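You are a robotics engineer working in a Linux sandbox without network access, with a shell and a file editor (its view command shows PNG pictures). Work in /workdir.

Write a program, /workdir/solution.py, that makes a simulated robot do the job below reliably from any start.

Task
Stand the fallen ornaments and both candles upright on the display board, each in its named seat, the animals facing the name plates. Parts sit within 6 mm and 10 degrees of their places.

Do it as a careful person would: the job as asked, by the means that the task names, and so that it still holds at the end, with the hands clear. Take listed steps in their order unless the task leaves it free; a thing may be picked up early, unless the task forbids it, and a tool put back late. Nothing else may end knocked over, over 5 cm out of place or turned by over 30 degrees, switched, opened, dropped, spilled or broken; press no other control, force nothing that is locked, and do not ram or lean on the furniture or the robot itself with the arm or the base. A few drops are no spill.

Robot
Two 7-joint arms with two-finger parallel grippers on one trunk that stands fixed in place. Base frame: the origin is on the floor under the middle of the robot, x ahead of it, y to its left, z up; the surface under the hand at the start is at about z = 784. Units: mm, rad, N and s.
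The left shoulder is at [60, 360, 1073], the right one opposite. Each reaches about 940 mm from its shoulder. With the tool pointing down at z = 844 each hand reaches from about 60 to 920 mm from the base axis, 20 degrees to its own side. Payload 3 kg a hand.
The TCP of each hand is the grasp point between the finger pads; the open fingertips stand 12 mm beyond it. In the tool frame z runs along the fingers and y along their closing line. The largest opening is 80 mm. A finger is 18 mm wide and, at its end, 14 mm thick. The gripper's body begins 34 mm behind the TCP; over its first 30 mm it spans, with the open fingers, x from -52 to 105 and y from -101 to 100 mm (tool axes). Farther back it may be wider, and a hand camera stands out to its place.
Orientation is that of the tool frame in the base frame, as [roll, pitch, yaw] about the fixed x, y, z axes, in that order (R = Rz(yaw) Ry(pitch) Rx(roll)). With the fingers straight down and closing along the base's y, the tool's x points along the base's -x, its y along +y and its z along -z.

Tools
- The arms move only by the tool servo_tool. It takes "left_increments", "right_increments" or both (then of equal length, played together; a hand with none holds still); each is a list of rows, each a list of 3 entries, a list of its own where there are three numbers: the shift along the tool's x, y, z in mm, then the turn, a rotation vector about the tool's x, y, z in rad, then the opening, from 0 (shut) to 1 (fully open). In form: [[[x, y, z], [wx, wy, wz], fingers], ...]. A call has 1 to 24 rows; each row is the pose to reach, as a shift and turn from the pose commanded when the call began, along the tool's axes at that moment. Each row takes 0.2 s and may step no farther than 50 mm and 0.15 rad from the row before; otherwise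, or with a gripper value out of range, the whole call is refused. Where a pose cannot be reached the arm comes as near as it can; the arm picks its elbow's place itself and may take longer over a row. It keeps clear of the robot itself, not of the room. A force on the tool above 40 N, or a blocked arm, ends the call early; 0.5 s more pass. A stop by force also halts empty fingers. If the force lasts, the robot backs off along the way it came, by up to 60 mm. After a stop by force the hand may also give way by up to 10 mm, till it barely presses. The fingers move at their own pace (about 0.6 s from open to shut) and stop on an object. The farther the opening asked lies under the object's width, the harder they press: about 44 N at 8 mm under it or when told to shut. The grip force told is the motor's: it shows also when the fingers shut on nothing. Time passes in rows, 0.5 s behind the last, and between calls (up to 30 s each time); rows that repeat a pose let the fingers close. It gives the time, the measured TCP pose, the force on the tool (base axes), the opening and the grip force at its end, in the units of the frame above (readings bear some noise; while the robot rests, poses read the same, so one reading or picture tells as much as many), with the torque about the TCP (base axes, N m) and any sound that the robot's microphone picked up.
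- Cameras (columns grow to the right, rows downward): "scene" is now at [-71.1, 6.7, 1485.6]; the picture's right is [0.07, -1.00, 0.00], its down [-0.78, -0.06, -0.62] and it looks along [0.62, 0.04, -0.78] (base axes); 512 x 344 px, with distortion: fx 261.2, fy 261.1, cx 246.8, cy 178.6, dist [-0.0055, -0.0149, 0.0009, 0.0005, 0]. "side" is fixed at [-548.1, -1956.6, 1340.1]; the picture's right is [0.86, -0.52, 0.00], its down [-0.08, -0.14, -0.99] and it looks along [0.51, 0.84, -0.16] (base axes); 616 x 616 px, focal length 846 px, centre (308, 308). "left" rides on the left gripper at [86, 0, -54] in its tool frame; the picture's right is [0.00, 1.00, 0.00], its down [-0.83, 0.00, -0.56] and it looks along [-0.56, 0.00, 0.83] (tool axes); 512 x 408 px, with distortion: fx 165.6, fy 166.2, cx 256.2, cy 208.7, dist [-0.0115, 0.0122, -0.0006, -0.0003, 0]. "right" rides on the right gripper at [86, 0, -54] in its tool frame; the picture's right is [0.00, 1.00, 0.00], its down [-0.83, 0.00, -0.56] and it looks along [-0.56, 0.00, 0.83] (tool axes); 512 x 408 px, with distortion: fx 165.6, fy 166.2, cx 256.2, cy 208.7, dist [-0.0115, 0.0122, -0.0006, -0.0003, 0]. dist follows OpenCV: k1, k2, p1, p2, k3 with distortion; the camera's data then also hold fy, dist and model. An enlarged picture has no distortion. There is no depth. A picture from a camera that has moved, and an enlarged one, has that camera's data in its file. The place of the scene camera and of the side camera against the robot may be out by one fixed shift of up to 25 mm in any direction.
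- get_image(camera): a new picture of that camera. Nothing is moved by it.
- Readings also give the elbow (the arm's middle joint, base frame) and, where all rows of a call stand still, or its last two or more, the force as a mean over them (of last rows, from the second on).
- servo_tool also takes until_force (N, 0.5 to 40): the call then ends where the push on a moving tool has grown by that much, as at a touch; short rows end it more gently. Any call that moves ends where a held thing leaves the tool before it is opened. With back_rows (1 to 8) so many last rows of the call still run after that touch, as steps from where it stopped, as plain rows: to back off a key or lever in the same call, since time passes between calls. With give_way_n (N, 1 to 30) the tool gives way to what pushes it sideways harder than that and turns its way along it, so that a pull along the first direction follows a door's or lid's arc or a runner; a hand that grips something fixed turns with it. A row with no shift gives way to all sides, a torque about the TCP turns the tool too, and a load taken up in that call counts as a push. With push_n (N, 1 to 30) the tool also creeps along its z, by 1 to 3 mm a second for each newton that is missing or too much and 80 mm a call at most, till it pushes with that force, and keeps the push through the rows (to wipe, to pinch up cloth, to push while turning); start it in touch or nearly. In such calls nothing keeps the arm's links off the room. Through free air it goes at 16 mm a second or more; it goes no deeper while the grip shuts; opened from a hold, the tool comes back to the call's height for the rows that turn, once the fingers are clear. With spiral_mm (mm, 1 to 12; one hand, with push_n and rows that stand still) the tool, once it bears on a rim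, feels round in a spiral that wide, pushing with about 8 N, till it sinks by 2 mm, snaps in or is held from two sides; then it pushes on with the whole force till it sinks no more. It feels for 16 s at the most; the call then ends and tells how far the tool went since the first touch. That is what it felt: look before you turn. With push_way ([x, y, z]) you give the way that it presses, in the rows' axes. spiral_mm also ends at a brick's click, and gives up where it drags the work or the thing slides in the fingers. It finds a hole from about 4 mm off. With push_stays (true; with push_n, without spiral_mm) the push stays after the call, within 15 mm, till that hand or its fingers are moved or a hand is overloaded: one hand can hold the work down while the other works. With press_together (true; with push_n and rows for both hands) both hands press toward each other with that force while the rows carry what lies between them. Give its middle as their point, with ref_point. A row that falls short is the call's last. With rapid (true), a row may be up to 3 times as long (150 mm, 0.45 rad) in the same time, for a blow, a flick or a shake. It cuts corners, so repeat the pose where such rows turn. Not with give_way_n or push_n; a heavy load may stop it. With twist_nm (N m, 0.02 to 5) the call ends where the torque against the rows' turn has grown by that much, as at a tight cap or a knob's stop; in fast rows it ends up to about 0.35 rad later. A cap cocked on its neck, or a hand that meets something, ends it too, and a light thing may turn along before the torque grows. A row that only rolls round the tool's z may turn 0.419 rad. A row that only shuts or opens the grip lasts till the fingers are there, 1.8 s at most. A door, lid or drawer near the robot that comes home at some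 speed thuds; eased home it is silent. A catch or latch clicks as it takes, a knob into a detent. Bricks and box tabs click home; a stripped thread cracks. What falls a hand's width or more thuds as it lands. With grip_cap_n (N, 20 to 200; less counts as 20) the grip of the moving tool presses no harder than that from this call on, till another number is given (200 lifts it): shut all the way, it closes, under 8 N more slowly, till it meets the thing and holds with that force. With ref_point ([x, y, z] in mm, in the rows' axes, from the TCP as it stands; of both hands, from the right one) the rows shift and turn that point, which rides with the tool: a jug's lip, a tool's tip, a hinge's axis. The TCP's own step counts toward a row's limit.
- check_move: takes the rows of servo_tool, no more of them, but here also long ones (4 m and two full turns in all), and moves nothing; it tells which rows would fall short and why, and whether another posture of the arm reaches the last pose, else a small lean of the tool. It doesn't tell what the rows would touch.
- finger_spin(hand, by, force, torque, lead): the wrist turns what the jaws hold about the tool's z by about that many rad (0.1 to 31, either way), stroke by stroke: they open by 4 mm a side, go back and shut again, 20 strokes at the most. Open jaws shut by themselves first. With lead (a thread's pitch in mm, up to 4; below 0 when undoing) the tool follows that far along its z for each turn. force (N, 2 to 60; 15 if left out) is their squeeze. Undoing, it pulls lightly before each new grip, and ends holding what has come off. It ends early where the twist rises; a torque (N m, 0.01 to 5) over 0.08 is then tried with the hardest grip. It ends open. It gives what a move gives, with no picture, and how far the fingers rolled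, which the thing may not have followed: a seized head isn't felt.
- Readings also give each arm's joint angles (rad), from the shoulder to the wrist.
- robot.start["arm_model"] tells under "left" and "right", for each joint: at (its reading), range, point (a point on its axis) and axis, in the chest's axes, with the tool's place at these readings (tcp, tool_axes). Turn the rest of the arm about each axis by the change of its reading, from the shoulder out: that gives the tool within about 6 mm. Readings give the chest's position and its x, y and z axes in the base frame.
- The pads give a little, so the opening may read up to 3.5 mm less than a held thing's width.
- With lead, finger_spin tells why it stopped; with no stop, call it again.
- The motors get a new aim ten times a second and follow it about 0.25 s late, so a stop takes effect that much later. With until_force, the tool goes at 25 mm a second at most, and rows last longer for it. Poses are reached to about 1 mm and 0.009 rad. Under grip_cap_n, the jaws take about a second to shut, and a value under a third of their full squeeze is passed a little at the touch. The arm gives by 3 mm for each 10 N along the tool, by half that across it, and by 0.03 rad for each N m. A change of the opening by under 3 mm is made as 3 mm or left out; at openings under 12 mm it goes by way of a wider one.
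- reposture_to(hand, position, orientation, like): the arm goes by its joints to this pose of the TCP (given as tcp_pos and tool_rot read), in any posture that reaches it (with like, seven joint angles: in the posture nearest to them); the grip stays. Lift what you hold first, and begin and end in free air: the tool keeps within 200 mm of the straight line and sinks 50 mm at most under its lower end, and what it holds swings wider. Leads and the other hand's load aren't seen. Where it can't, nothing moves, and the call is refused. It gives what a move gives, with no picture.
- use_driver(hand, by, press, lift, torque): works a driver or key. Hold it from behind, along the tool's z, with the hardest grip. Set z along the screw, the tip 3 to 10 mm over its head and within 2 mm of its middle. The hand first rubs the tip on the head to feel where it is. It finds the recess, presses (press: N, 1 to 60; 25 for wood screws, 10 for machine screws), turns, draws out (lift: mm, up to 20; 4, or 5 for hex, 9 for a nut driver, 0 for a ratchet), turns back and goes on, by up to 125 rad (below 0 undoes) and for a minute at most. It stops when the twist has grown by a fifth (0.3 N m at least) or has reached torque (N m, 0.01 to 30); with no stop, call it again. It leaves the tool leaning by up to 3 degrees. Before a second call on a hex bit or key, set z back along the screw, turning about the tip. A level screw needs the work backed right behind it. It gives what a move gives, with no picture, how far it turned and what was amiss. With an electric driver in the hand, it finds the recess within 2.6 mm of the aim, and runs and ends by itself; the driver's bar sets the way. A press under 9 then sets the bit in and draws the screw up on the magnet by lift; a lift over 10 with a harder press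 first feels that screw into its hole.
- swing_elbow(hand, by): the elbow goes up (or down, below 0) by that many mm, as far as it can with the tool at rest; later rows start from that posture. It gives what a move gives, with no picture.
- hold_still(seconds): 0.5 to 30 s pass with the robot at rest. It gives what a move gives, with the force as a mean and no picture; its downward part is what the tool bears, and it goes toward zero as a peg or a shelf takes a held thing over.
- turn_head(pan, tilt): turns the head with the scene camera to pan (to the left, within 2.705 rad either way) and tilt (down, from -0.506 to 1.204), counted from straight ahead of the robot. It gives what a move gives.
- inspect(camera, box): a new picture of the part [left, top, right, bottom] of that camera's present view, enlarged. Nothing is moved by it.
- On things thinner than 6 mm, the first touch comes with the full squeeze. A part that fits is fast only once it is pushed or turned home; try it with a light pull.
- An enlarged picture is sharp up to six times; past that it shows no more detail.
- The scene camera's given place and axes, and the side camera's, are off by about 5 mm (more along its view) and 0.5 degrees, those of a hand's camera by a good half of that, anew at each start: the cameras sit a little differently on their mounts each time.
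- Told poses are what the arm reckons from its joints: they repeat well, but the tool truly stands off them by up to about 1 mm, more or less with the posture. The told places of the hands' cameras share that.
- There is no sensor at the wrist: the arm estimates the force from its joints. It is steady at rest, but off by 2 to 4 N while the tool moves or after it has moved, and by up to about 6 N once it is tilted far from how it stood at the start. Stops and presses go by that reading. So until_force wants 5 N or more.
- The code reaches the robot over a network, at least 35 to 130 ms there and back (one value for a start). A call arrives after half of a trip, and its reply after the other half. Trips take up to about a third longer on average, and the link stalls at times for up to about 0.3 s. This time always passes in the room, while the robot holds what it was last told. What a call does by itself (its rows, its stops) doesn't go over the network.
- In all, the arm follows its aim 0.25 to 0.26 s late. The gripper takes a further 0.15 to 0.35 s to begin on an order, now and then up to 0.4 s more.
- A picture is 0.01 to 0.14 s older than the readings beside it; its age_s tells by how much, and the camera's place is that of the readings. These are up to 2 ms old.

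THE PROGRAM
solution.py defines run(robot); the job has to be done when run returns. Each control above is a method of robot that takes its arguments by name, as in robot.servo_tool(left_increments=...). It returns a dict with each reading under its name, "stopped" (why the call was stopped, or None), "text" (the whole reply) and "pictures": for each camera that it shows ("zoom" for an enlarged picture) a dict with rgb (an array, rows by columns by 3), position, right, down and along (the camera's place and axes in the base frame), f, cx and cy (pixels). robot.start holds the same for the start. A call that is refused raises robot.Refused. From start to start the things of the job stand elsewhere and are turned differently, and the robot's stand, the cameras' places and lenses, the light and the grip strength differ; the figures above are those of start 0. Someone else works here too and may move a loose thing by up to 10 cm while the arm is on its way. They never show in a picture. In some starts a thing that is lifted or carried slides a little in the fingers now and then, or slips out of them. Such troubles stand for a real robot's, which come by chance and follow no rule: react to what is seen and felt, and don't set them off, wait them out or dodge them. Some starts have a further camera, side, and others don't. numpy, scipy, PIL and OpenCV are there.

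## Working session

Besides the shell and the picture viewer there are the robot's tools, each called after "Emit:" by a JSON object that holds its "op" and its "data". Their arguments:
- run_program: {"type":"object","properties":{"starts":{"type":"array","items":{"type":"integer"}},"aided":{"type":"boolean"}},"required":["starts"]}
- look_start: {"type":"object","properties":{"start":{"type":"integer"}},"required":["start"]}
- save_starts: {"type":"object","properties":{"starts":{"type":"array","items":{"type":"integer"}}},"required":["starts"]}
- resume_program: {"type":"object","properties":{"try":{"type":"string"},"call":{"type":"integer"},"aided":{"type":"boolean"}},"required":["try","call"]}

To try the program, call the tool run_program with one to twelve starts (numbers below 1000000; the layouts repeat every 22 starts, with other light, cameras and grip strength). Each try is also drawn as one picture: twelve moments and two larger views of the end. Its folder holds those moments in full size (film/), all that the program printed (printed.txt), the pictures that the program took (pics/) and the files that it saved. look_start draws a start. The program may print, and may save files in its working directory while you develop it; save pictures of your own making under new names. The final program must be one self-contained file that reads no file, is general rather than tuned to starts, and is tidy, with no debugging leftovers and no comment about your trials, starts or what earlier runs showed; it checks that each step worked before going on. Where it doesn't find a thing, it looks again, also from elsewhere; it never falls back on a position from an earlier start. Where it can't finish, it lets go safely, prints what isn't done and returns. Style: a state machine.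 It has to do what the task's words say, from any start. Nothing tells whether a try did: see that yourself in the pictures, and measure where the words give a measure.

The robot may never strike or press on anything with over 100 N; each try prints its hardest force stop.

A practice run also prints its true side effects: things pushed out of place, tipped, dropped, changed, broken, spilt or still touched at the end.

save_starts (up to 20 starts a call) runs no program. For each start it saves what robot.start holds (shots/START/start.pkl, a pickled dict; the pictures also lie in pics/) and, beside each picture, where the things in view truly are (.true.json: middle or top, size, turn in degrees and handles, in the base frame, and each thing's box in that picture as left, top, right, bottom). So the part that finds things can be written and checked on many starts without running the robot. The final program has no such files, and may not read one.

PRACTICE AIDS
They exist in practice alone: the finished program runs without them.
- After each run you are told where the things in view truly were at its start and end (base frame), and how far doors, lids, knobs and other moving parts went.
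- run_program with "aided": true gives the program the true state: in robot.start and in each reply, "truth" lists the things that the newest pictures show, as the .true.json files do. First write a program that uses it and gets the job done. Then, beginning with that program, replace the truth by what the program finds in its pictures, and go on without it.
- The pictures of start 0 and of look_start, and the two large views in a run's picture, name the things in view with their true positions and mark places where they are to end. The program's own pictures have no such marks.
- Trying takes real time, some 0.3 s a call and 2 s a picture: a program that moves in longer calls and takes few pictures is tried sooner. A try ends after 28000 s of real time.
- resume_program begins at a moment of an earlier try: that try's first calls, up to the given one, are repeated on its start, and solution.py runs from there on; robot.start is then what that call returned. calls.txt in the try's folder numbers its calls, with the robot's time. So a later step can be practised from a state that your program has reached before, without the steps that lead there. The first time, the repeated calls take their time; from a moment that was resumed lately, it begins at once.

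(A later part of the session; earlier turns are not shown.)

View /workdir/runs/053_start342/film.png

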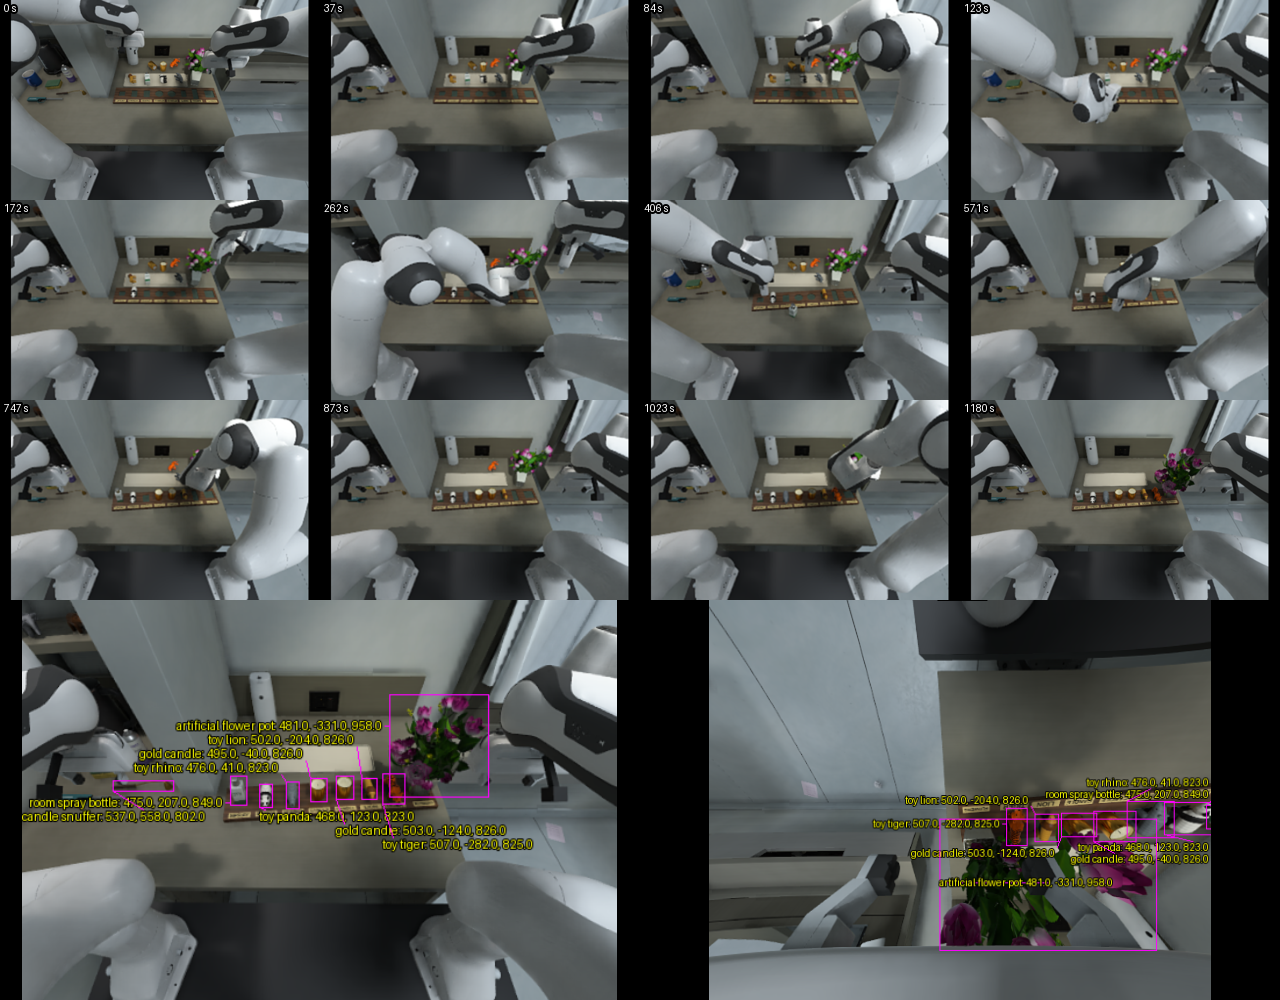

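View /workdir/runs/053_start338/film.png

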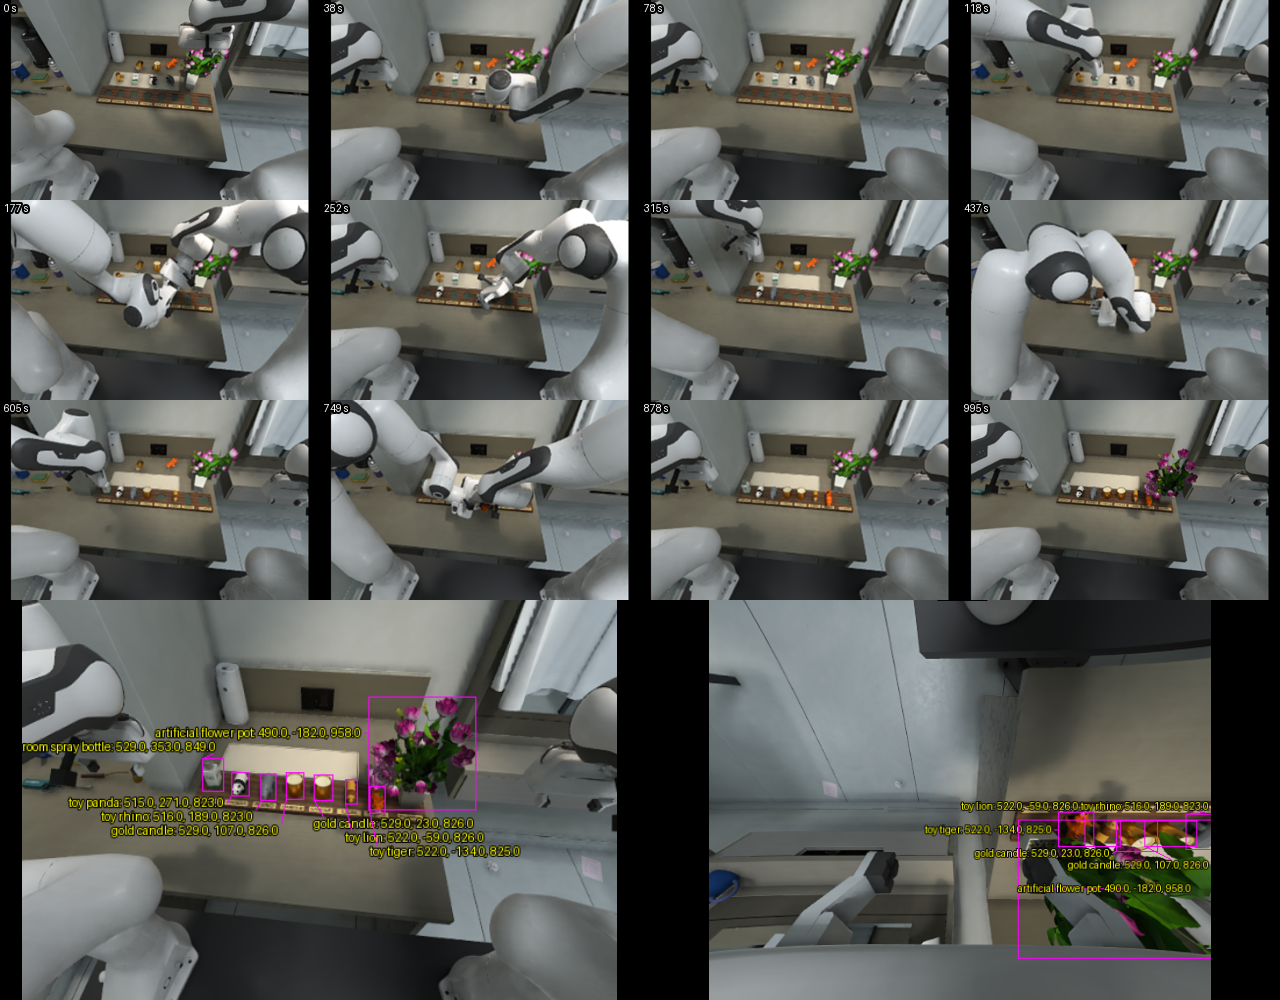

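```bash
cd /workdir && cat runs/053_start342/printed.txt; awk '$2>=255 && $2<=420' runs/053_start342/calls.txt | awk '{printf "%s:%s:%s  ", $1,$2,$4} END{print ""}' | fold -w 200; ls runs/053_start342/pics | head -8; ls runs/053_start342/pics | wc -l; ls runs/053_start342/pics | sed -n '90,200p' | tr '\n' ' '; f=$(ls runs/053_start342/pics/*.json | sed -n 50p); cat $f; ls . dev tools src
```

```text
the panda stands in its seat
the lion stands in its seat
the spray stands in its seat
the candle stands in its seat
the candle stands in its seat
pick: the right hand met 31 mm in place of the rhino's 44 mm
the rhino stands in its seat
the tiger stands in its seat
the pot stands in its seat
All things stand in their seats.
149:255.8:reposture_to  150:257.5:reposture_to  151:259.5:servo_tool  152:261.5:reposture_to  153:263.3:reposture_to  154:265.1:reposture_to  155:266.9:reposture_to  156:268.0:reposture_to  157:268.0:
inspect  158:268.9:servo_tool  159:268.9:inspect  160:269.1:inspect  161:271.2:servo_tool  162:271.3:inspect  163:271.4:inspect  164:272.5:servo_tool  165:273.3:servo_tool  166:274.0:servo_tool  167:2
76.4:servo_tool  168:277.7:servo_tool  169:277.8:inspect  170:277.9:inspect  171:279.5:servo_tool  172:282.9:servo_tool  173:282.9:inspect  174:283.0:inspect  175:287.2:reposture_to  176:290.1:repostu
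re_to  177:292.2:reposture_to  178:294.1:reposture_to  179:295.6:reposture_to  180:295.7:inspect  181:296.9:inspect  182:300.0:reposture_to  183:302.0:reposture_to  184:302.1:inspect  185:305.4:repost
ure_to  186:307.5:reposture_to  187:307.5:inspect  188:309.7:reposture_to  189:311.9:reposture_to  190:313.9:reposture_to  191:313.9:inspect  192:318.0:servo_tool  193:320.9:reposture_to  194:320.9:in
spect  195:323.9:servo_tool  196:326.9:servo_tool  197:328.6:servo_tool  198:330.4:servo_tool  199:332.7:reposture_to  200:334.2:reposture_to  201:336.7:reposture_to  202:339.5:reposture_to  203:341.8
:reposture_to  204:341.8:inspect  205:346.7:inspect  206:346.8:inspect  207:346.8:inspect  208:349.9:reposture_to  209:352.9:reposture_to  210:354.5:reposture_to  211:357.4:reposture_to  212:359.9:rep
osture_to  213:359.9:inspect  214:360.8:servo_tool  215:360.8:inspect  216:360.9:inspect  217:365.7:reposture_to  218:368.0:reposture_to  219:369.4:reposture_to  220:372.0:reposture_to  221:374.3:repo
sture_to  222:374.4:inspect  223:375.2:servo_tool  224:375.2:inspect  225:375.3:inspect  226:377.4:servo_tool  227:377.5:inspect  228:377.5:inspect  229:378.8:servo_tool  230:379.5:servo_tool  231:380
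.3:servo_tool  232:382.5:servo_tool  233:383.7:servo_tool  234:383.8:inspect  235:383.8:inspect  236:385.3:servo_tool  237:388.6:servo_tool  238:388.7:inspect  239:388.7:inspect  240:392.0:reposture_t
o  241:394.3:reposture_to  242:396.4:reposture_to  243:398.5:reposture_to  244:400.4:reposture_to  245:400.4:inspect  246:401.6:inspect  247:403.5:reposture_to  248:405.6:reposture_to  249:405.7:inspe
ct  250:409.3:reposture_to  251:410.9:reposture_to  252:410.9:inspect  253:411.7:inspect  254:414.1:reposture_to  255:416.2:reposture_to  256:416.3:inspect  257:419.2:reposture_to  
000_left.json
000_left.png
000_right.json
000_right.png
000_scene.json
000_scene.png
000_side.json
000_side.png
456
127_zoom.png 131_zoom.json 131_zoom.png 135_zoom.json 135_zoom.png 139_zoom.json 139_zoom.png 151_zoom.json 151_zoom.png 166_zoom.json 166_zoom.png 167_zoom.json 167_zoom.png 187_zoom.json 187_zoom.png 189_zoom.json 189_zoom.png 190_zoom.json 190_zoom.png 192_zoom.json 192_zoom.png 193_zoom.json 193_zoom.png 200_zoom.json 200_zoom.png 201_zoom.json 201_zoom.png 204_zoom.json 204_zoom.png 205_zoom.json 205_zoom.png 212_zoom.json 212_zoom.png 213_zoom.json 213_zoom.png 216_zoom.json 216_zoom.png 219_zoom.json 219_zoom.png 224_zoom.json 224_zoom.png 227_zoom.json 227_zoom.png 238_zoom.json 238_zoom.png 239_zoom.json 239_zoom.png 241_zoom.json 241_zoom.png 242_zoom.json 242_zoom.png 248_zoom.json 248_zoom.png 250_zoom.json 250_zoom.png 251_zoom.json 251_zoom.png 258_zoom.json 258_zoom.png 260_zoom.json 260_zoom.png 261_zoom.json 261_zoom.png 263_zoom.json 263_zoom.png 264_zoom.json 264_zoom.png 270_zoom.json 270_zoom.png 271_zoom.json 271_zoom.png 275_zoom.json 275_zoom.png 276_zoom.json 276_zoom.png 282_zoom.json 282_zoom.png 283_zoom.json 283_zoom.png 287_zoom.json 287_zoom.png 290_zoom.json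 290_zoom.png 291_zoom.json 291_zoom.png 294_zoom.json 294_zoom.png 297_zoom.json 297_zoom.png 300_zoom.json 300_zoom.png 304_zoom.json 304_zoom.png 305_zoom.json 305_zoom.png 308_zoom.json 308_zoom.png 311_zoom.json 311_zoom.png 314_zoom.json 314_zoom.png 318_zoom.json 318_zoom.png 329_zoom.json 329_zoom.png 332_zoom.json 332_zoom.png 333_zoom.json 333_zoom.png 335_zoom.json 335_zoom.png {"position": [452.8, 125.5, 1012.7], "right": [0.1855, 0.2774, -0.9426], "down": [0.9046, -0.4229, 0.0536], "along": [-0.3838, -0.8627, -0.3294], "f": 330.4, "cx": 252.1, "cy": 234.9, "age_s": 0.033}.:
__pycache__
dev
pics
runs
shots
solution.py
src
src_018
start0
tools
viz

dev:
base.py
bench_body.py
big.py
bundle.py
chain.py
collect.py
common.py
drop.py
e1.py
e10.py
e2.py
e3.py
e4.py
e5.py
e6.py
e7.py
e8.py
e9.py
ev1.py
f1.py
fake.py
farheld.py
full.py
groups.py
kin.py
minicell.py
offline.py
only.py
phdbg.py
phview.py
plan0.py
play.py
playlib.py
potfit.py
potheld.py
potrest.py
push.py
pv.py
r303.py
record.py
resume.py
sag.py
slips.py
smallheld.py
stuck.py
stuck2.py
trace.py
turn.py
view.py
viewf.py
w1.py
w2.py
wall.py
wallmap.py

src:
10_geometry.py
30_arm.py
35_shapes.py
36_room.py
40_hand.py
50_camera.py
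52_board.py
54_finder.py
60_cell.py
62_reach.py
64_survey.py
66_search.py
70_plans.py
80_skills.py
90_job.py

tools:
ba.py
brief.sh
build.sh
cam.py
carve.py
fitlib.py
flowers.npy
grid.py
lg
mont.py
ph.sh
pm.py
poses0.pkl
poses1.pkl
recal.pkl
rests.py
run.sh
runold.sh
shapes0.py
shapes1.pkl
sub.py
summ.py
t1.py
```

```bash
cd /workdir && python3 - <<'E'
import glob, json, re
from PIL import Image, ImageDraw
d='runs/053_start342'
calls=[l.split() for l in open(d+'/calls.txt')]
insp=[(int(c[0]),float(c[1])) for c in calls if c[3]=='inspect']
pics=sorted(glob.glob(d+'/pics/*_zoom.png'),key=lambda f:int(re.findall(r'(\d+)_zoom',f)[0]))
print(len(insp),len(pics))
sel=[]
for (n,t),f in zip(insp,pics):
    if 225<=t<=420:
        j=json.load(open(f[:-4]+'.json'))
        print(n,t,f.split('/')[-1],j['position'],j['along'],Image.open(f).size)
        sel.append((n,t,f))
W,H=320,255
cols=6
rows=(len(sel)+cols-1)//cols
M=Image.new('RGB',(W*cols,H*rows))
for i,(n,t,f) in enumerate(sel):
    im=Image.open(f).convert('RGB'); im.thumbnail((W,H))
    ImageDraw.Draw(im).text((4,4),f'{n} {t}',fill=(255,0,0))
    M.paste(im,((i%cols)*W,(i//cols)*H))
M.save('/tmp/m342.png'); print(M.size)
E
```

```text
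224 224
138 237.3 166_zoom.png [452.8, 125.5, 1012.7] [-0.3838, -0.8627, -0.3294] (512, 410)
139 237.4 167_zoom.png [427.6, -50.2, 1033.8] [-0.1937, 0.4504, -0.8716] (512, 410)
157 268.0 187_zoom.png [-73.2, 0.3, 1482.7] [0.5964, 0.0017, -0.8027] (512, 346)
159 268.9 189_zoom.png [674.5, -84.9, 885.8] [-0.7416, -0.6269, -0.2387] (512, 410)
160 269.1 190_zoom.png [551.9, -209.3, 966.9] [-0.0733, 0.0007, -0.9973] (512, 410)
162 271.3 192_zoom.png [674.5, -84.9, 885.9] [-0.7414, -0.6269, -0.2394] (512, 410)
163 271.4 193_zoom.png [552.1, -210.7, 937.0] [-0.0745, 0.0211, -0.997] (512, 410)
169 277.8 200_zoom.png [674.4, -84.9, 885.9] [-0.7414, -0.627, -0.2393] (512, 410)
170 277.9 201_zoom.png [551.9, -211.2, 920.9] [-0.0832, 0.021, -0.9963] (512, 410)
173 282.9 204_zoom.png [674.4, -84.9, 885.9] [-0.7414, -0.627, -0.2393] (512, 410)
174 283.0 205_zoom.png [518.2, -211.2, 981.8] [-0.083, 0.0208, -0.9963] (512, 410)
180 295.7 212_zoom.png [-73.1, 0.2, 1482.8] [0.5964, 0.0019, -0.8027] (512, 346)
181 296.9 213_zoom.png [-73.2, 0.3, 1482.7] [0.5964, 0.0018, -0.8027] (512, 346)
184 302.1 216_zoom.png [666.5, -247.4, 997.0] [0.0447, 0.2371, -0.9704] (512, 410)
187 307.5 219_zoom.png [-73.2, 0.2, 1482.7] [0.5964, 0.0018, -0.8027] (512, 346)
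191 313.9 224_zoom.png [684.8, 154.6, 971.6] [0.0969, -0.5555, -0.8259] (512, 410)
194 320.9 227_zoom.png [778.7, 41.5, 929.2] [-0.5645, -0.0017, -0.8254] (512, 410)
204 341.8 238_zoom.png [-73.1, 0.5, 1482.8] [0.5964, 0.0018, -0.8027] (512, 346)
205 346.7 239_zoom.png [-73.2, 0.3, 1482.7] [0.5964, 0.0018, -0.8027] (512, 346)
206 346.8 241_zoom.png [-73.2, 0.3, 1482.7] [0.5964, 0.0018, -0.8027] (512, 346)
207 346.8 242_zoom.png [-73.2, 0.3, 1482.7] [0.5964, 0.0018, -0.8027] (512, 346)
213 359.9 248_zoom.png [-73.2, 0.3, 1482.7] [0.5964, 0.0018, -0.8027] (512, 346)
215 360.8 250_zoom.png [607.6, -91.8, 944.9] [-0.9122, 0.3327, -0.2394] (512, 410)
216 360.9 251_zoom.png [341.2, -51.3, 987.5] [0.4165, 0.7131, -0.5639] (512, 410)
222 374.4 258_zoom.png [-73.2, 0.4, 1482.7] [0.5964, 0.0018, -0.8027] (512, 346)
224 375.2 260_zoom.png [606.7, -92.2, 944.7] [-0.9115, 0.3348, -0.2389] (512, 410)
225 375.3 261_zoom.png [332.4, -67.8, 990.4] [0.4061, 0.6954, -0.5929] (512, 410)
227 377.5 263_zoom.png [606.7, -92.2, 944.7] [-0.9116, 0.3347, -0.2389] (512, 410)
228 377.5 264_zoom.png [333.1, -67.8, 961.3] [0.3986, 0.6966, -0.5965] (512, 410)
234 383.8 270_zoom.png [606.7, -92.1, 944.7] [-0.9116, 0.3347, -0.2389] (512, 410)
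235 383.8 271_zoom.png [332.6, -68.4, 944.6] [0.4006, 0.6968, -0.595] (512, 410)
238 388.7 275_zoom.png [606.7, -92.2, 944.7] [-0.9116, 0.3347, -0.2389] (512, 410)
239 388.7 276_zoom.png [297.2, -128.9, 947.1] [0.4008, 0.6969, -0.5946] (512, 410)
245 400.4 282_zoom.png [-73.0, 0.3, 1482.8] [0.5963, 0.0019, -0.8028] (512, 346)
246 401.6 283_zoom.png [-73.2, 0.3, 1482.7] [0.5964, 0.0018, -0.8027] (512, 346)
249 405.7 287_zoom.png [449.2, 234.9, 983.9] [0.0961, -0.5536, -0.8272] (512, 410)
252 410.9 290_zoom.png [-73.2, 0.3, 1482.7] [0.5964, 0.0019, -0.8027] (512, 346)
253 411.7 291_zoom.png [-73.2, 0.3, 1482.7] [0.5964, 0.0018, -0.8027] (512, 346)
256 416.3 294_zoom.png [667.7, -247.2, 996.5] [0.0411, 0.2395, -0.9701] (512, 410)
(1920, 1785)
```

View /tmp/m342.png

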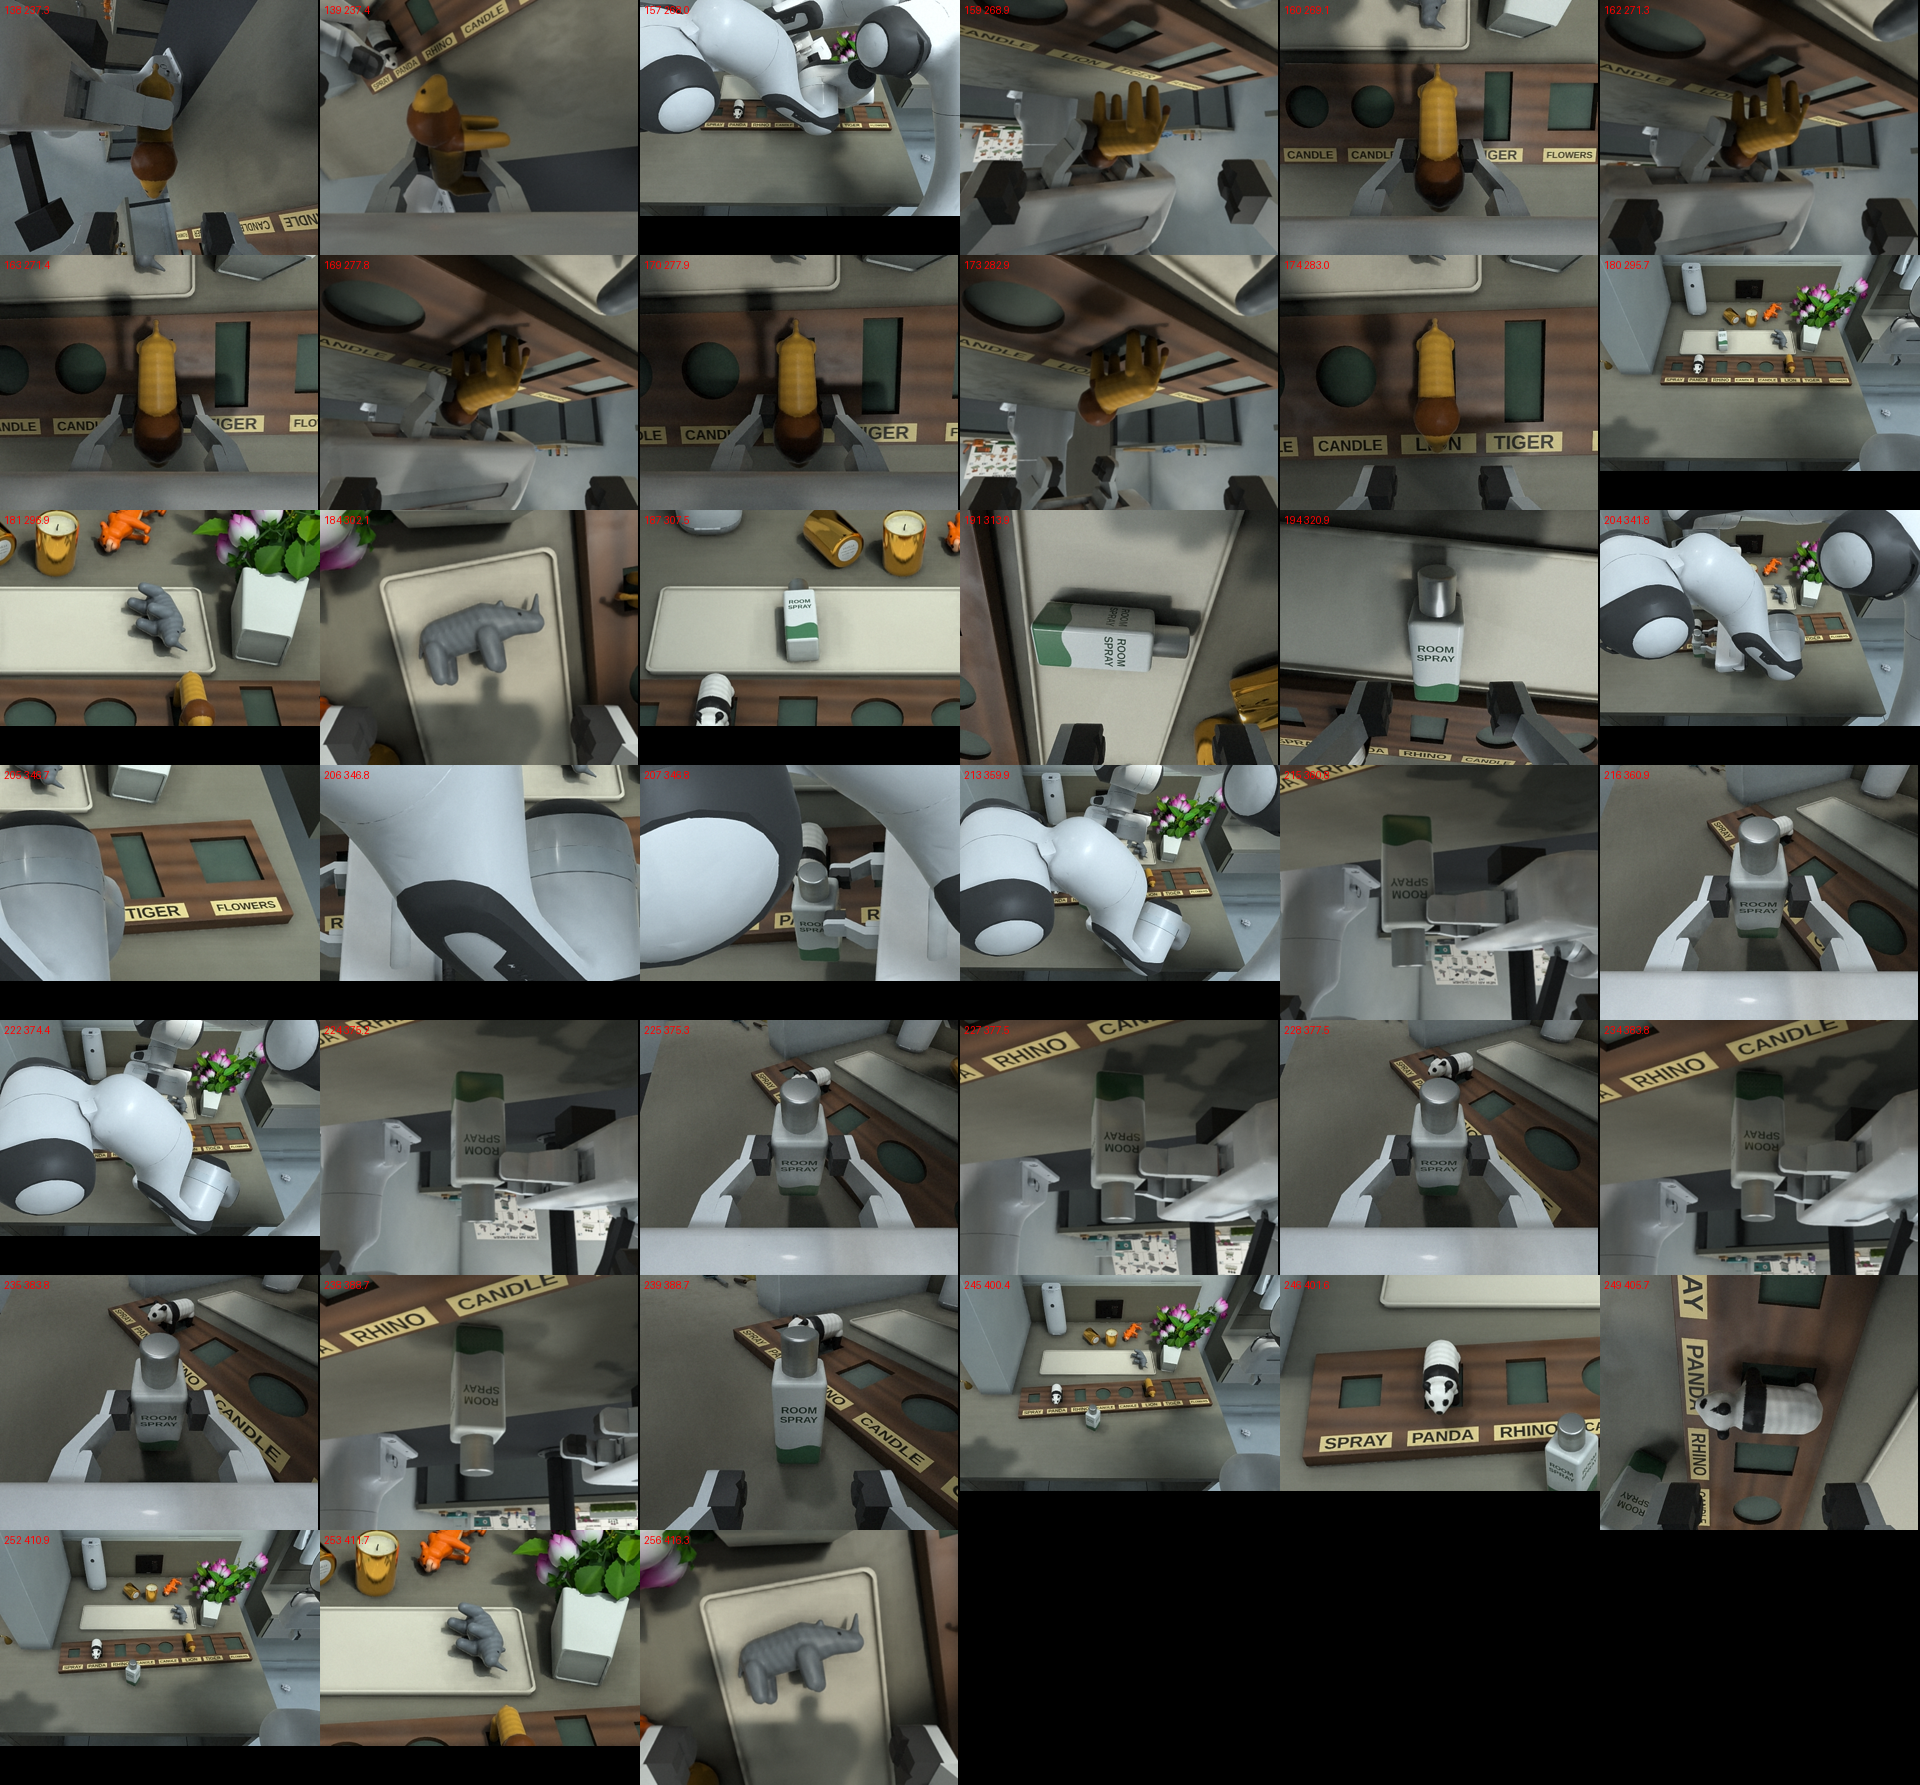

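```bash
cd /workdir && cp solution.py /tmp/solution_final.py && cat > solution.py <<'E'
def run(robot):
    s = robot.start
    for k in ("time_s", "left_tcp_pos", "left_tool_rot", "left_contact_force", "left_joint angles", "left_elbow", "right_tcp_pos", "stopped"):
        print(k, s.get(k))
    print(str(s.get("text"))[:900])
    for cam in ("scene", "side", "left"):
        try:
            robot.get_image(camera=cam)
        except robot.Refused as e:
            print(cam, e)
E
sed -n '194,204p' runs/053_start342/calls.txt
```

```text
194 320.9 s inspect
195 323.9 s servo_tool
196 326.9 s servo_tool
197 328.6 s servo_tool
198 330.4 s servo_tool
199 332.7 s reposture_to
200 334.2 s reposture_to
201 336.7 s reposture_to
202 339.5 s reposture_to
203 341.8 s reposture_to
204 341.8 s inspect
```

Emit:
{"op": "resume_program", "data": {"try": "053_start342", "call": 200}}

```text
start 342: the program ran to its end; ended at 334 s after 3 calls; force stops 0; side effects: room spray is still touched; picture: runs/054_start342/film.png
truly, at the start (base frame, mm): room spray bottle middle [674.0, 41.0, 806.0], turned -85.0 degrees; toy panda middle [672.0, -75.0, 807.0], turned -2.0 degrees; toy rhino middle [671.0, -192.0, 809.0], turned -172.0 degrees; gold candle middle [813.0, 4.0, 809.0], turned -55.0 degrees; gold candle middle [792.0, -79.0, 815.0], turned -85.0 degrees; toy lion middle [672.0, 152.0, 803.0], turned 6.0 degrees; toy tiger middle [863.0, -181.0, 801.0], turned 155.0 degrees; artificial flower pot middle [763.0, -375.0, 877.0], turned -104.0 degrees; air freshener lid catch middle [867.0, 165.0, 992.0], slid to -0.0 (shut 0.0, open 4.0); spray button middle [885.0, 165.0, 996.0], slid to -0.0 (shut 0.0, open 2.0); air freshener lid middle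 [857.0, 164.0, 892.0], turned to -0.0 degrees (shut 0.0, open 92.0); air freshener middle [877.0, 165.0, 890.0], turned -89.0 degrees; flat tray middle [672.0, -20.0, 788.0], turned -90.0 degrees; refill can middle [881.0, 164.0, 867.0], turned -82.0 degrees; display board middle [518.0, -85.0, 792.0], turned -90.0 degrees; socket switch middle [941.0, -97.0, 854.0], turned to -6.0 degrees (shut -6.0, open 6.0)
truly, at the end (base frame, mm): room spray bottle middle [478.0, 82.0, 906.0], turned -30.0 degrees; toy panda middle [468.0, 123.0, 823.0], turned -176.0 degrees; toy rhino middle [671.0, -192.0, 809.0], turned -172.0 degrees; gold candle middle [813.0, 4.0, 809.0], turned -55.0 degrees; gold candle middle [792.0, -79.0, 815.0], turned -85.0 degrees; toy lion middle [502.0, -204.0, 826.0], turned -175.0 degrees; toy tiger middle [863.0, -181.0, 801.0], turned 155.0 degrees; artificial flower pot middle [763.0, -375.0, 877.0], turned -104.0 degrees; display board middle [488.0, -82.0, 792.0], turned -85.0 degrees; flat tray middle [672.0, -20.0, 788.0], turned -90.0 degrees; air freshener lid middle [857.0, 164.0, 892.0], turned to -0.0 degrees (shut 0.0, open 92.0); air freshener middle [877.0, 165.0, 890.0], turned -89.0 degrees
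truly, parts that move: air freshener lid catch slides from 0 (shut) to 4 (open) mm: -0 at the start, -0 to -0 on the way, -0 at the end; spray button slides from 0 (shut) to 2 (open) mm: -0 at the start, -0 to -0 on the way, -0 at the end; air freshener lid turns from 0 (shut) to 92 (open) degrees: -0 at the start, -0 to -0 on the way, -0 at the end; socket switch turns from -6 (shut) to 6 (open) degrees: -6 at the start, -6 to -6 on the way, -6 at the end
time_s 334.2
left_tcp_pos [497.8, 72.6, 925.7]
left_tool_rot [-2.208, -0.38, 0.583]
left_contact_force [1.8, 0.4, 1.1]
left_joint angles [0.702, 0.648, 0.068, 1.576, -0.452, 1.831, -1.491]
left_elbow [252.0, 189.9, 1274.9]
right_tcp_pos [309.1, -420.4, 1079.8]
stopped None
time_s: 334.2
left_tcp_pos: [497.8, 72.6, 925.7]
left_tool_rot: [-2.208, -0.38, 0.583]
left_contact_force: [1.8, 0.4, 1.1]
left_wrist_torque: [-0.37, -0.02, 0.42]
left_width: 34.8
left_gripper_force: 25.8
left_joint angles: [0.702, 0.648, 0.068, 1.576, -0.452, 1.831, -1.491]
left_elbow: [252.0, 189.9, 1274.9]
right_tcp_pos: [309.1, -420.4, 1079.8]
right_tool_rot: [-3.14, 0.0, -3.142]
right_contact_force: [0.7, -0.2, 0.0]
right_wrist_torque: [-0.02, 0.2, -0.08]
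right_width: 79.8
right_gripper_force: 0.0
right_joint angles: [-0.202, -1.011, -0.031, 2.854, -0.028, 1.299, -0.211]
right_elbow: [-160.0, -318.0, 1311.0]
chest position: [-0.0, -0.0, 1072.9]
chest axes: [[1.0, 0.0, -0.0001], [0.0, 1.0, 0.0], [0.0001, 0.0, 1.0]]
head pan, tilt: [0.003, 0.932]
```

Emit:
{"op": "resume_program", "data": {"try": "053_start342", "call": 199}}

```text
start 342: the program ran to its end; ended at 333 s after 3 calls; force stops 0; side effects: room spray is still touched; picture: runs/055_start342/film.png
truly, at the start (base frame, mm): room spray bottle middle [674.0, 41.0, 806.0], turned -85.0 degrees; toy panda middle [672.0, -75.0, 807.0], turned -2.0 degrees; toy rhino middle [671.0, -192.0, 809.0], turned -172.0 degrees; gold candle middle [813.0, 4.0, 809.0], turned -55.0 degrees; gold candle middle [792.0, -79.0, 815.0], turned -85.0 degrees; toy lion middle [672.0, 152.0, 803.0], turned 6.0 degrees; toy tiger middle [863.0, -181.0, 801.0], turned 155.0 degrees; artificial flower pot middle [763.0, -375.0, 877.0], turned -104.0 degrees; air freshener lid catch middle [867.0, 165.0, 992.0], slid to -0.0 (shut 0.0, open 4.0); spray button middle [885.0, 165.0, 996.0], slid to -0.0 (shut 0.0, open 2.0); air freshener lid middle [857.0, 164.0, 892.0], turned to -0.0 degrees (shut 0.0, open 92.0); air freshener middle [877.0, 165.0, 890.0], turned -89.0 degrees; flat tray middle [672.0, -20.0, 788.0], turned -90.0 degrees; refill can middle [881.0, 164.0, 867.0], turned -82.0 degrees; display board middle [518.0, -85.0, 792.0], turned -90.0 degrees; socket switch middle [941.0, -97.0, 854.0], turned to -6.0 degrees (shut -6.0, open 6.0)
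truly, at the end (base frame, mm): room spray bottle middle [560.0, 47.0, 836.0], turned -69.0 degrees; toy panda middle [468.0, 123.0, 823.0], turned -176.0 degrees; toy rhino middle [671.0, -192.0, 809.0], turned -172.0 degrees; gold candle middle [813.0, 4.0, 809.0], turned -55.0 degrees; gold candle middle [792.0, -79.0, 815.0], turned -85.0 degrees; toy lion middle [502.0, -204.0, 826.0], turned -175.0 degrees; toy tiger middle [863.0, -181.0, 801.0], turned 155.0 degrees; artificial flower pot middle [763.0, -375.0, 877.0], turned -104.0 degrees; flat tray middle [672.0, -20.0, 788.0], turned -90.0 degrees; display board middle [488.0, -82.0, 792.0], turned -85.0 degrees; air freshener lid middle [857.0, 164.0, 892.0], turned to -0.0 degrees (shut 0.0, open 92.0); air freshener middle [877.0, 165.0, 890.0], turned -89.0 degrees; socket switch middle [941.0, -97.0, 854.0], turned to -6.0 degrees (shut -6.0, open 6.0)
truly, parts that move: air freshener lid catch slides from 0 (shut) to 4 (open) mm: -0 at the start, -0 to -0 on the way, -0 at the end; spray button slides from 0 (shut) to 2 (open) mm: -0 at the start, -0 to -0 on the way, -0 at the end; air freshener lid turns from 0 (shut) to 92 (open) degrees: -0 at the start, -0 to -0 on the way, -0 at the end; socket switch turns from -6 (shut) to 6 (open) degrees: -6 at the start, -6 to -6 on the way, -6 at the end
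time_s 332.7
left_tcp_pos [581.8, 44.7, 854.9]
left_tool_rot [-2.648, 0.056, 0.399]
left_contact_force [0.8, -0.5, -0.5]
left_joint angles [0.517, 0.719, 0.113, 1.543, -0.29, 1.351, -2.004]
left_elbow [290.0, 217.9, 1256.9]
right_tcp_pos [309.1, -420.4, 1079.8]
stopped None
time_s: 332.7
left_tcp_pos: [581.8, 44.7, 854.9]
left_tool_rot: [-2.648, 0.056, 0.399]
left_contact_force: [0.8, -0.5, -0.5]
left_wrist_torque: [-0.12, 0.1, 0.11]
left_width: 34.8
left_gripper_force: 25.8
left_joint angles: [0.517, 0.719, 0.113, 1.543, -0.29, 1.351, -2.004]
left_elbow: [290.0, 217.9, 1256.9]
right_tcp_pos: [309.1, -420.4, 1079.8]
right_tool_rot: [3.142, 0.0, -3.142]
right_contact_force: [2.2, -0.8, -0.1]
right_wrist_torque: [0.11, 0.36, -0.08]
right_width: 79.8
right_gripper_force: 0.0
right_joint angles: [-0.202, -1.011, -0.031, 2.854, -0.028, 1.299, -0.211]
right_elbow: [-160.0, -318.0, 1311.0]
chest position: [0.1, -0.0, 1072.9]
chest axes: [[1.0, 0.0, -0.0001], [0.0, 1.0, 0.0], [0.0001, 0.0, 1.0]]
head pan, tilt: [0.003, 0.932]
```

Emit:
{"op": "resume_program", "data": {"try": "053_start342", "call": 198}}

```text
start 342: the program ran to its end; ended at 331 s after 3 calls; force stops 0; side effects: room spray is still touched; picture: runs/056_start342/film.png
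truly, at the start (base frame, mm): room spray bottle middle [674.0, 41.0, 806.0], turned -85.0 degrees; toy panda middle [672.0, -75.0, 807.0], turned -2.0 degrees; toy rhino middle [671.0, -192.0, 809.0], turned -172.0 degrees; gold candle middle [813.0, 4.0, 809.0], turned -55.0 degrees; gold candle middle [792.0, -79.0, 815.0], turned -85.0 degrees; toy lion middle [672.0, 152.0, 803.0], turned 6.0 degrees; toy tiger middle [863.0, -181.0, 801.0], turned 155.0 degrees; artificial flower pot middle [763.0, -375.0, 877.0], turned -104.0 degrees; air freshener lid catch middle [867.0, 165.0, 992.0], slid to -0.0 (shut 0.0, open 4.0); spray button middle [885.0, 165.0, 996.0], slid to -0.0 (shut 0.0, open 2.0); air freshener lid middle [857.0, 164.0, 892.0], turned to -0.0 degrees (shut 0.0, open 92.0); air freshener middle [877.0, 165.0, 890.0], turned -89.0 degrees; flat tray middle [672.0, -20.0, 788.0], turned -90.0 degrees; refill can middle [881.0, 164.0, 867.0], turned -82.0 degrees; display board middle [518.0, -85.0, 792.0], turned -90.0 degrees; socket switch middle [941.0, -97.0, 854.0], turned to -6.0 degrees (shut -6.0, open 6.0)
truly, at the end (base frame, mm): room spray bottle middle [672.0, 41.0, 813.0], turned -85.0 degrees; toy panda middle [513.0, 121.0, 823.0], turned -180.0 degrees; toy rhino middle [671.0, -192.0, 809.0], turned -172.0 degrees; gold candle middle [813.0, 4.0, 809.0], turned -55.0 degrees; gold candle middle [792.0, -79.0, 815.0], turned -85.0 degrees; toy lion middle [522.0, -208.0, 826.0], turned 180.0 degrees; toy tiger middle [863.0, -181.0, 801.0], turned 155.0 degrees; artificial flower pot middle [763.0, -375.0, 877.0], turned -104.0 degrees; flat tray middle [672.0, -20.0, 788.0], turned -90.0 degrees; air freshener lid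 middle [857.0, 164.0, 892.0], turned to -0.0 degrees (shut 0.0, open 92.0); display board middle [518.0, -85.0, 792.0], turned -90.0 degrees; air freshener middle [877.0, 165.0, 890.0], turned -89.0 degrees; socket switch middle [941.0, -97.0, 854.0], turned to -6.0 degrees (shut -6.0, open 6.0)
truly, parts that move: air freshener lid catch slides from 0 (shut) to 4 (open) mm: -0 at the start, -0 to -0 on the way, -0 at the end; spray button slides from 0 (shut) to 2 (open) mm: -0 at the start, -0 to -0 on the way, -0 at the end; air freshener lid turns from 0 (shut) to 92 (open) degrees: -0 at the start, -0 to -0 on the way, -0 at the end; socket switch turns from -6 (shut) to 6 (open) degrees: -6 at the start, -6 to -6 on the way, -6 at the end
time_s 330.4
left_tcp_pos [691.3, 42.2, 834.9]
left_tool_rot [-3.136, 0.032, 0.089]
left_contact_force [1.7, 0.8, -1.8]
left_joint angles [0.354, 0.794, 0.136, 1.504, -0.112, 0.878, -2.529]
left_elbow [321.0, 250.9, 1235.9]
right_tcp_pos [309.2, -420.3, 1079.8]
stopped None
time_s: 330.4
left_tcp_pos: [691.3, 42.2, 834.9]
left_tool_rot: [-3.136, 0.032, 0.089]
left_contact_force: [1.7, 0.8, -1.8]
left_wrist_torque: [0.01, 0.19, 0.09]
left_width: 34.8
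left_gripper_force: 25.8
left_joint angles: [0.354, 0.794, 0.136, 1.504, -0.112, 0.878, -2.529]
left_elbow: [321.0, 250.9, 1235.9]
right_tcp_pos: [309.2, -420.3, 1079.8]
right_tool_rot: [3.142, 0.0, -3.142]
right_contact_force: [2.3, 0.1, -0.2]
right_wrist_torque: [0.09, 0.28, -0.16]
right_width: 79.8
right_gripper_force: 0.0
right_joint angles: [-0.201, -1.011, -0.031, 2.854, -0.028, 1.299, -0.211]
right_elbow: [-160.0, -318.0, 1311.0]
left joints allow a turn about the tool's z of: [1.396, -5.061]
chest position: [0.1, -0.0, 1072.9]
chest axes: [[1.0, 0.0, -0.0001], [0.0, 1.0, 0.0], [0.0001, 0.0, 1.0]]
head pan, tilt: [0.003, 0.932]
```

```bash
cd /workdir && cp /tmp/solution_final.py solution.py && cmp solution.py /tmp/solution_053.py && echo restored && ls runs/056_start342/pics runs/055_start342/pics | grep png | tr '\n' ' ' && python3 - <<'E'
import glob
from PIL import Image, ImageDraw
M=Image.new('RGB',(1800,1000))
for r,run in enumerate(('056','055')):
    fs=sorted(glob.glob(f'runs/{run}_start342/pics/*.png'))[-3:]
    for c,f in enumerate(fs):
        im=Image.open(f).convert('RGB')
        if 'scene' in f: im=im.crop((170,90,330,223))
        if 'side' in f: im=im.crop((200,250,440,450))
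        im=im.resize((600,500),Image.LANCZOS)
        ImageDraw.Draw(im).text((4,4),f,fill=(255,0,0))
        M.paste(im,(c*600,r*500))
M.save('/tmp/p342.png')
E
```

```text
restored
235_scene.png 236_side.png 237_left.png 234_scene.png 235_side.png 236_left.png 
```

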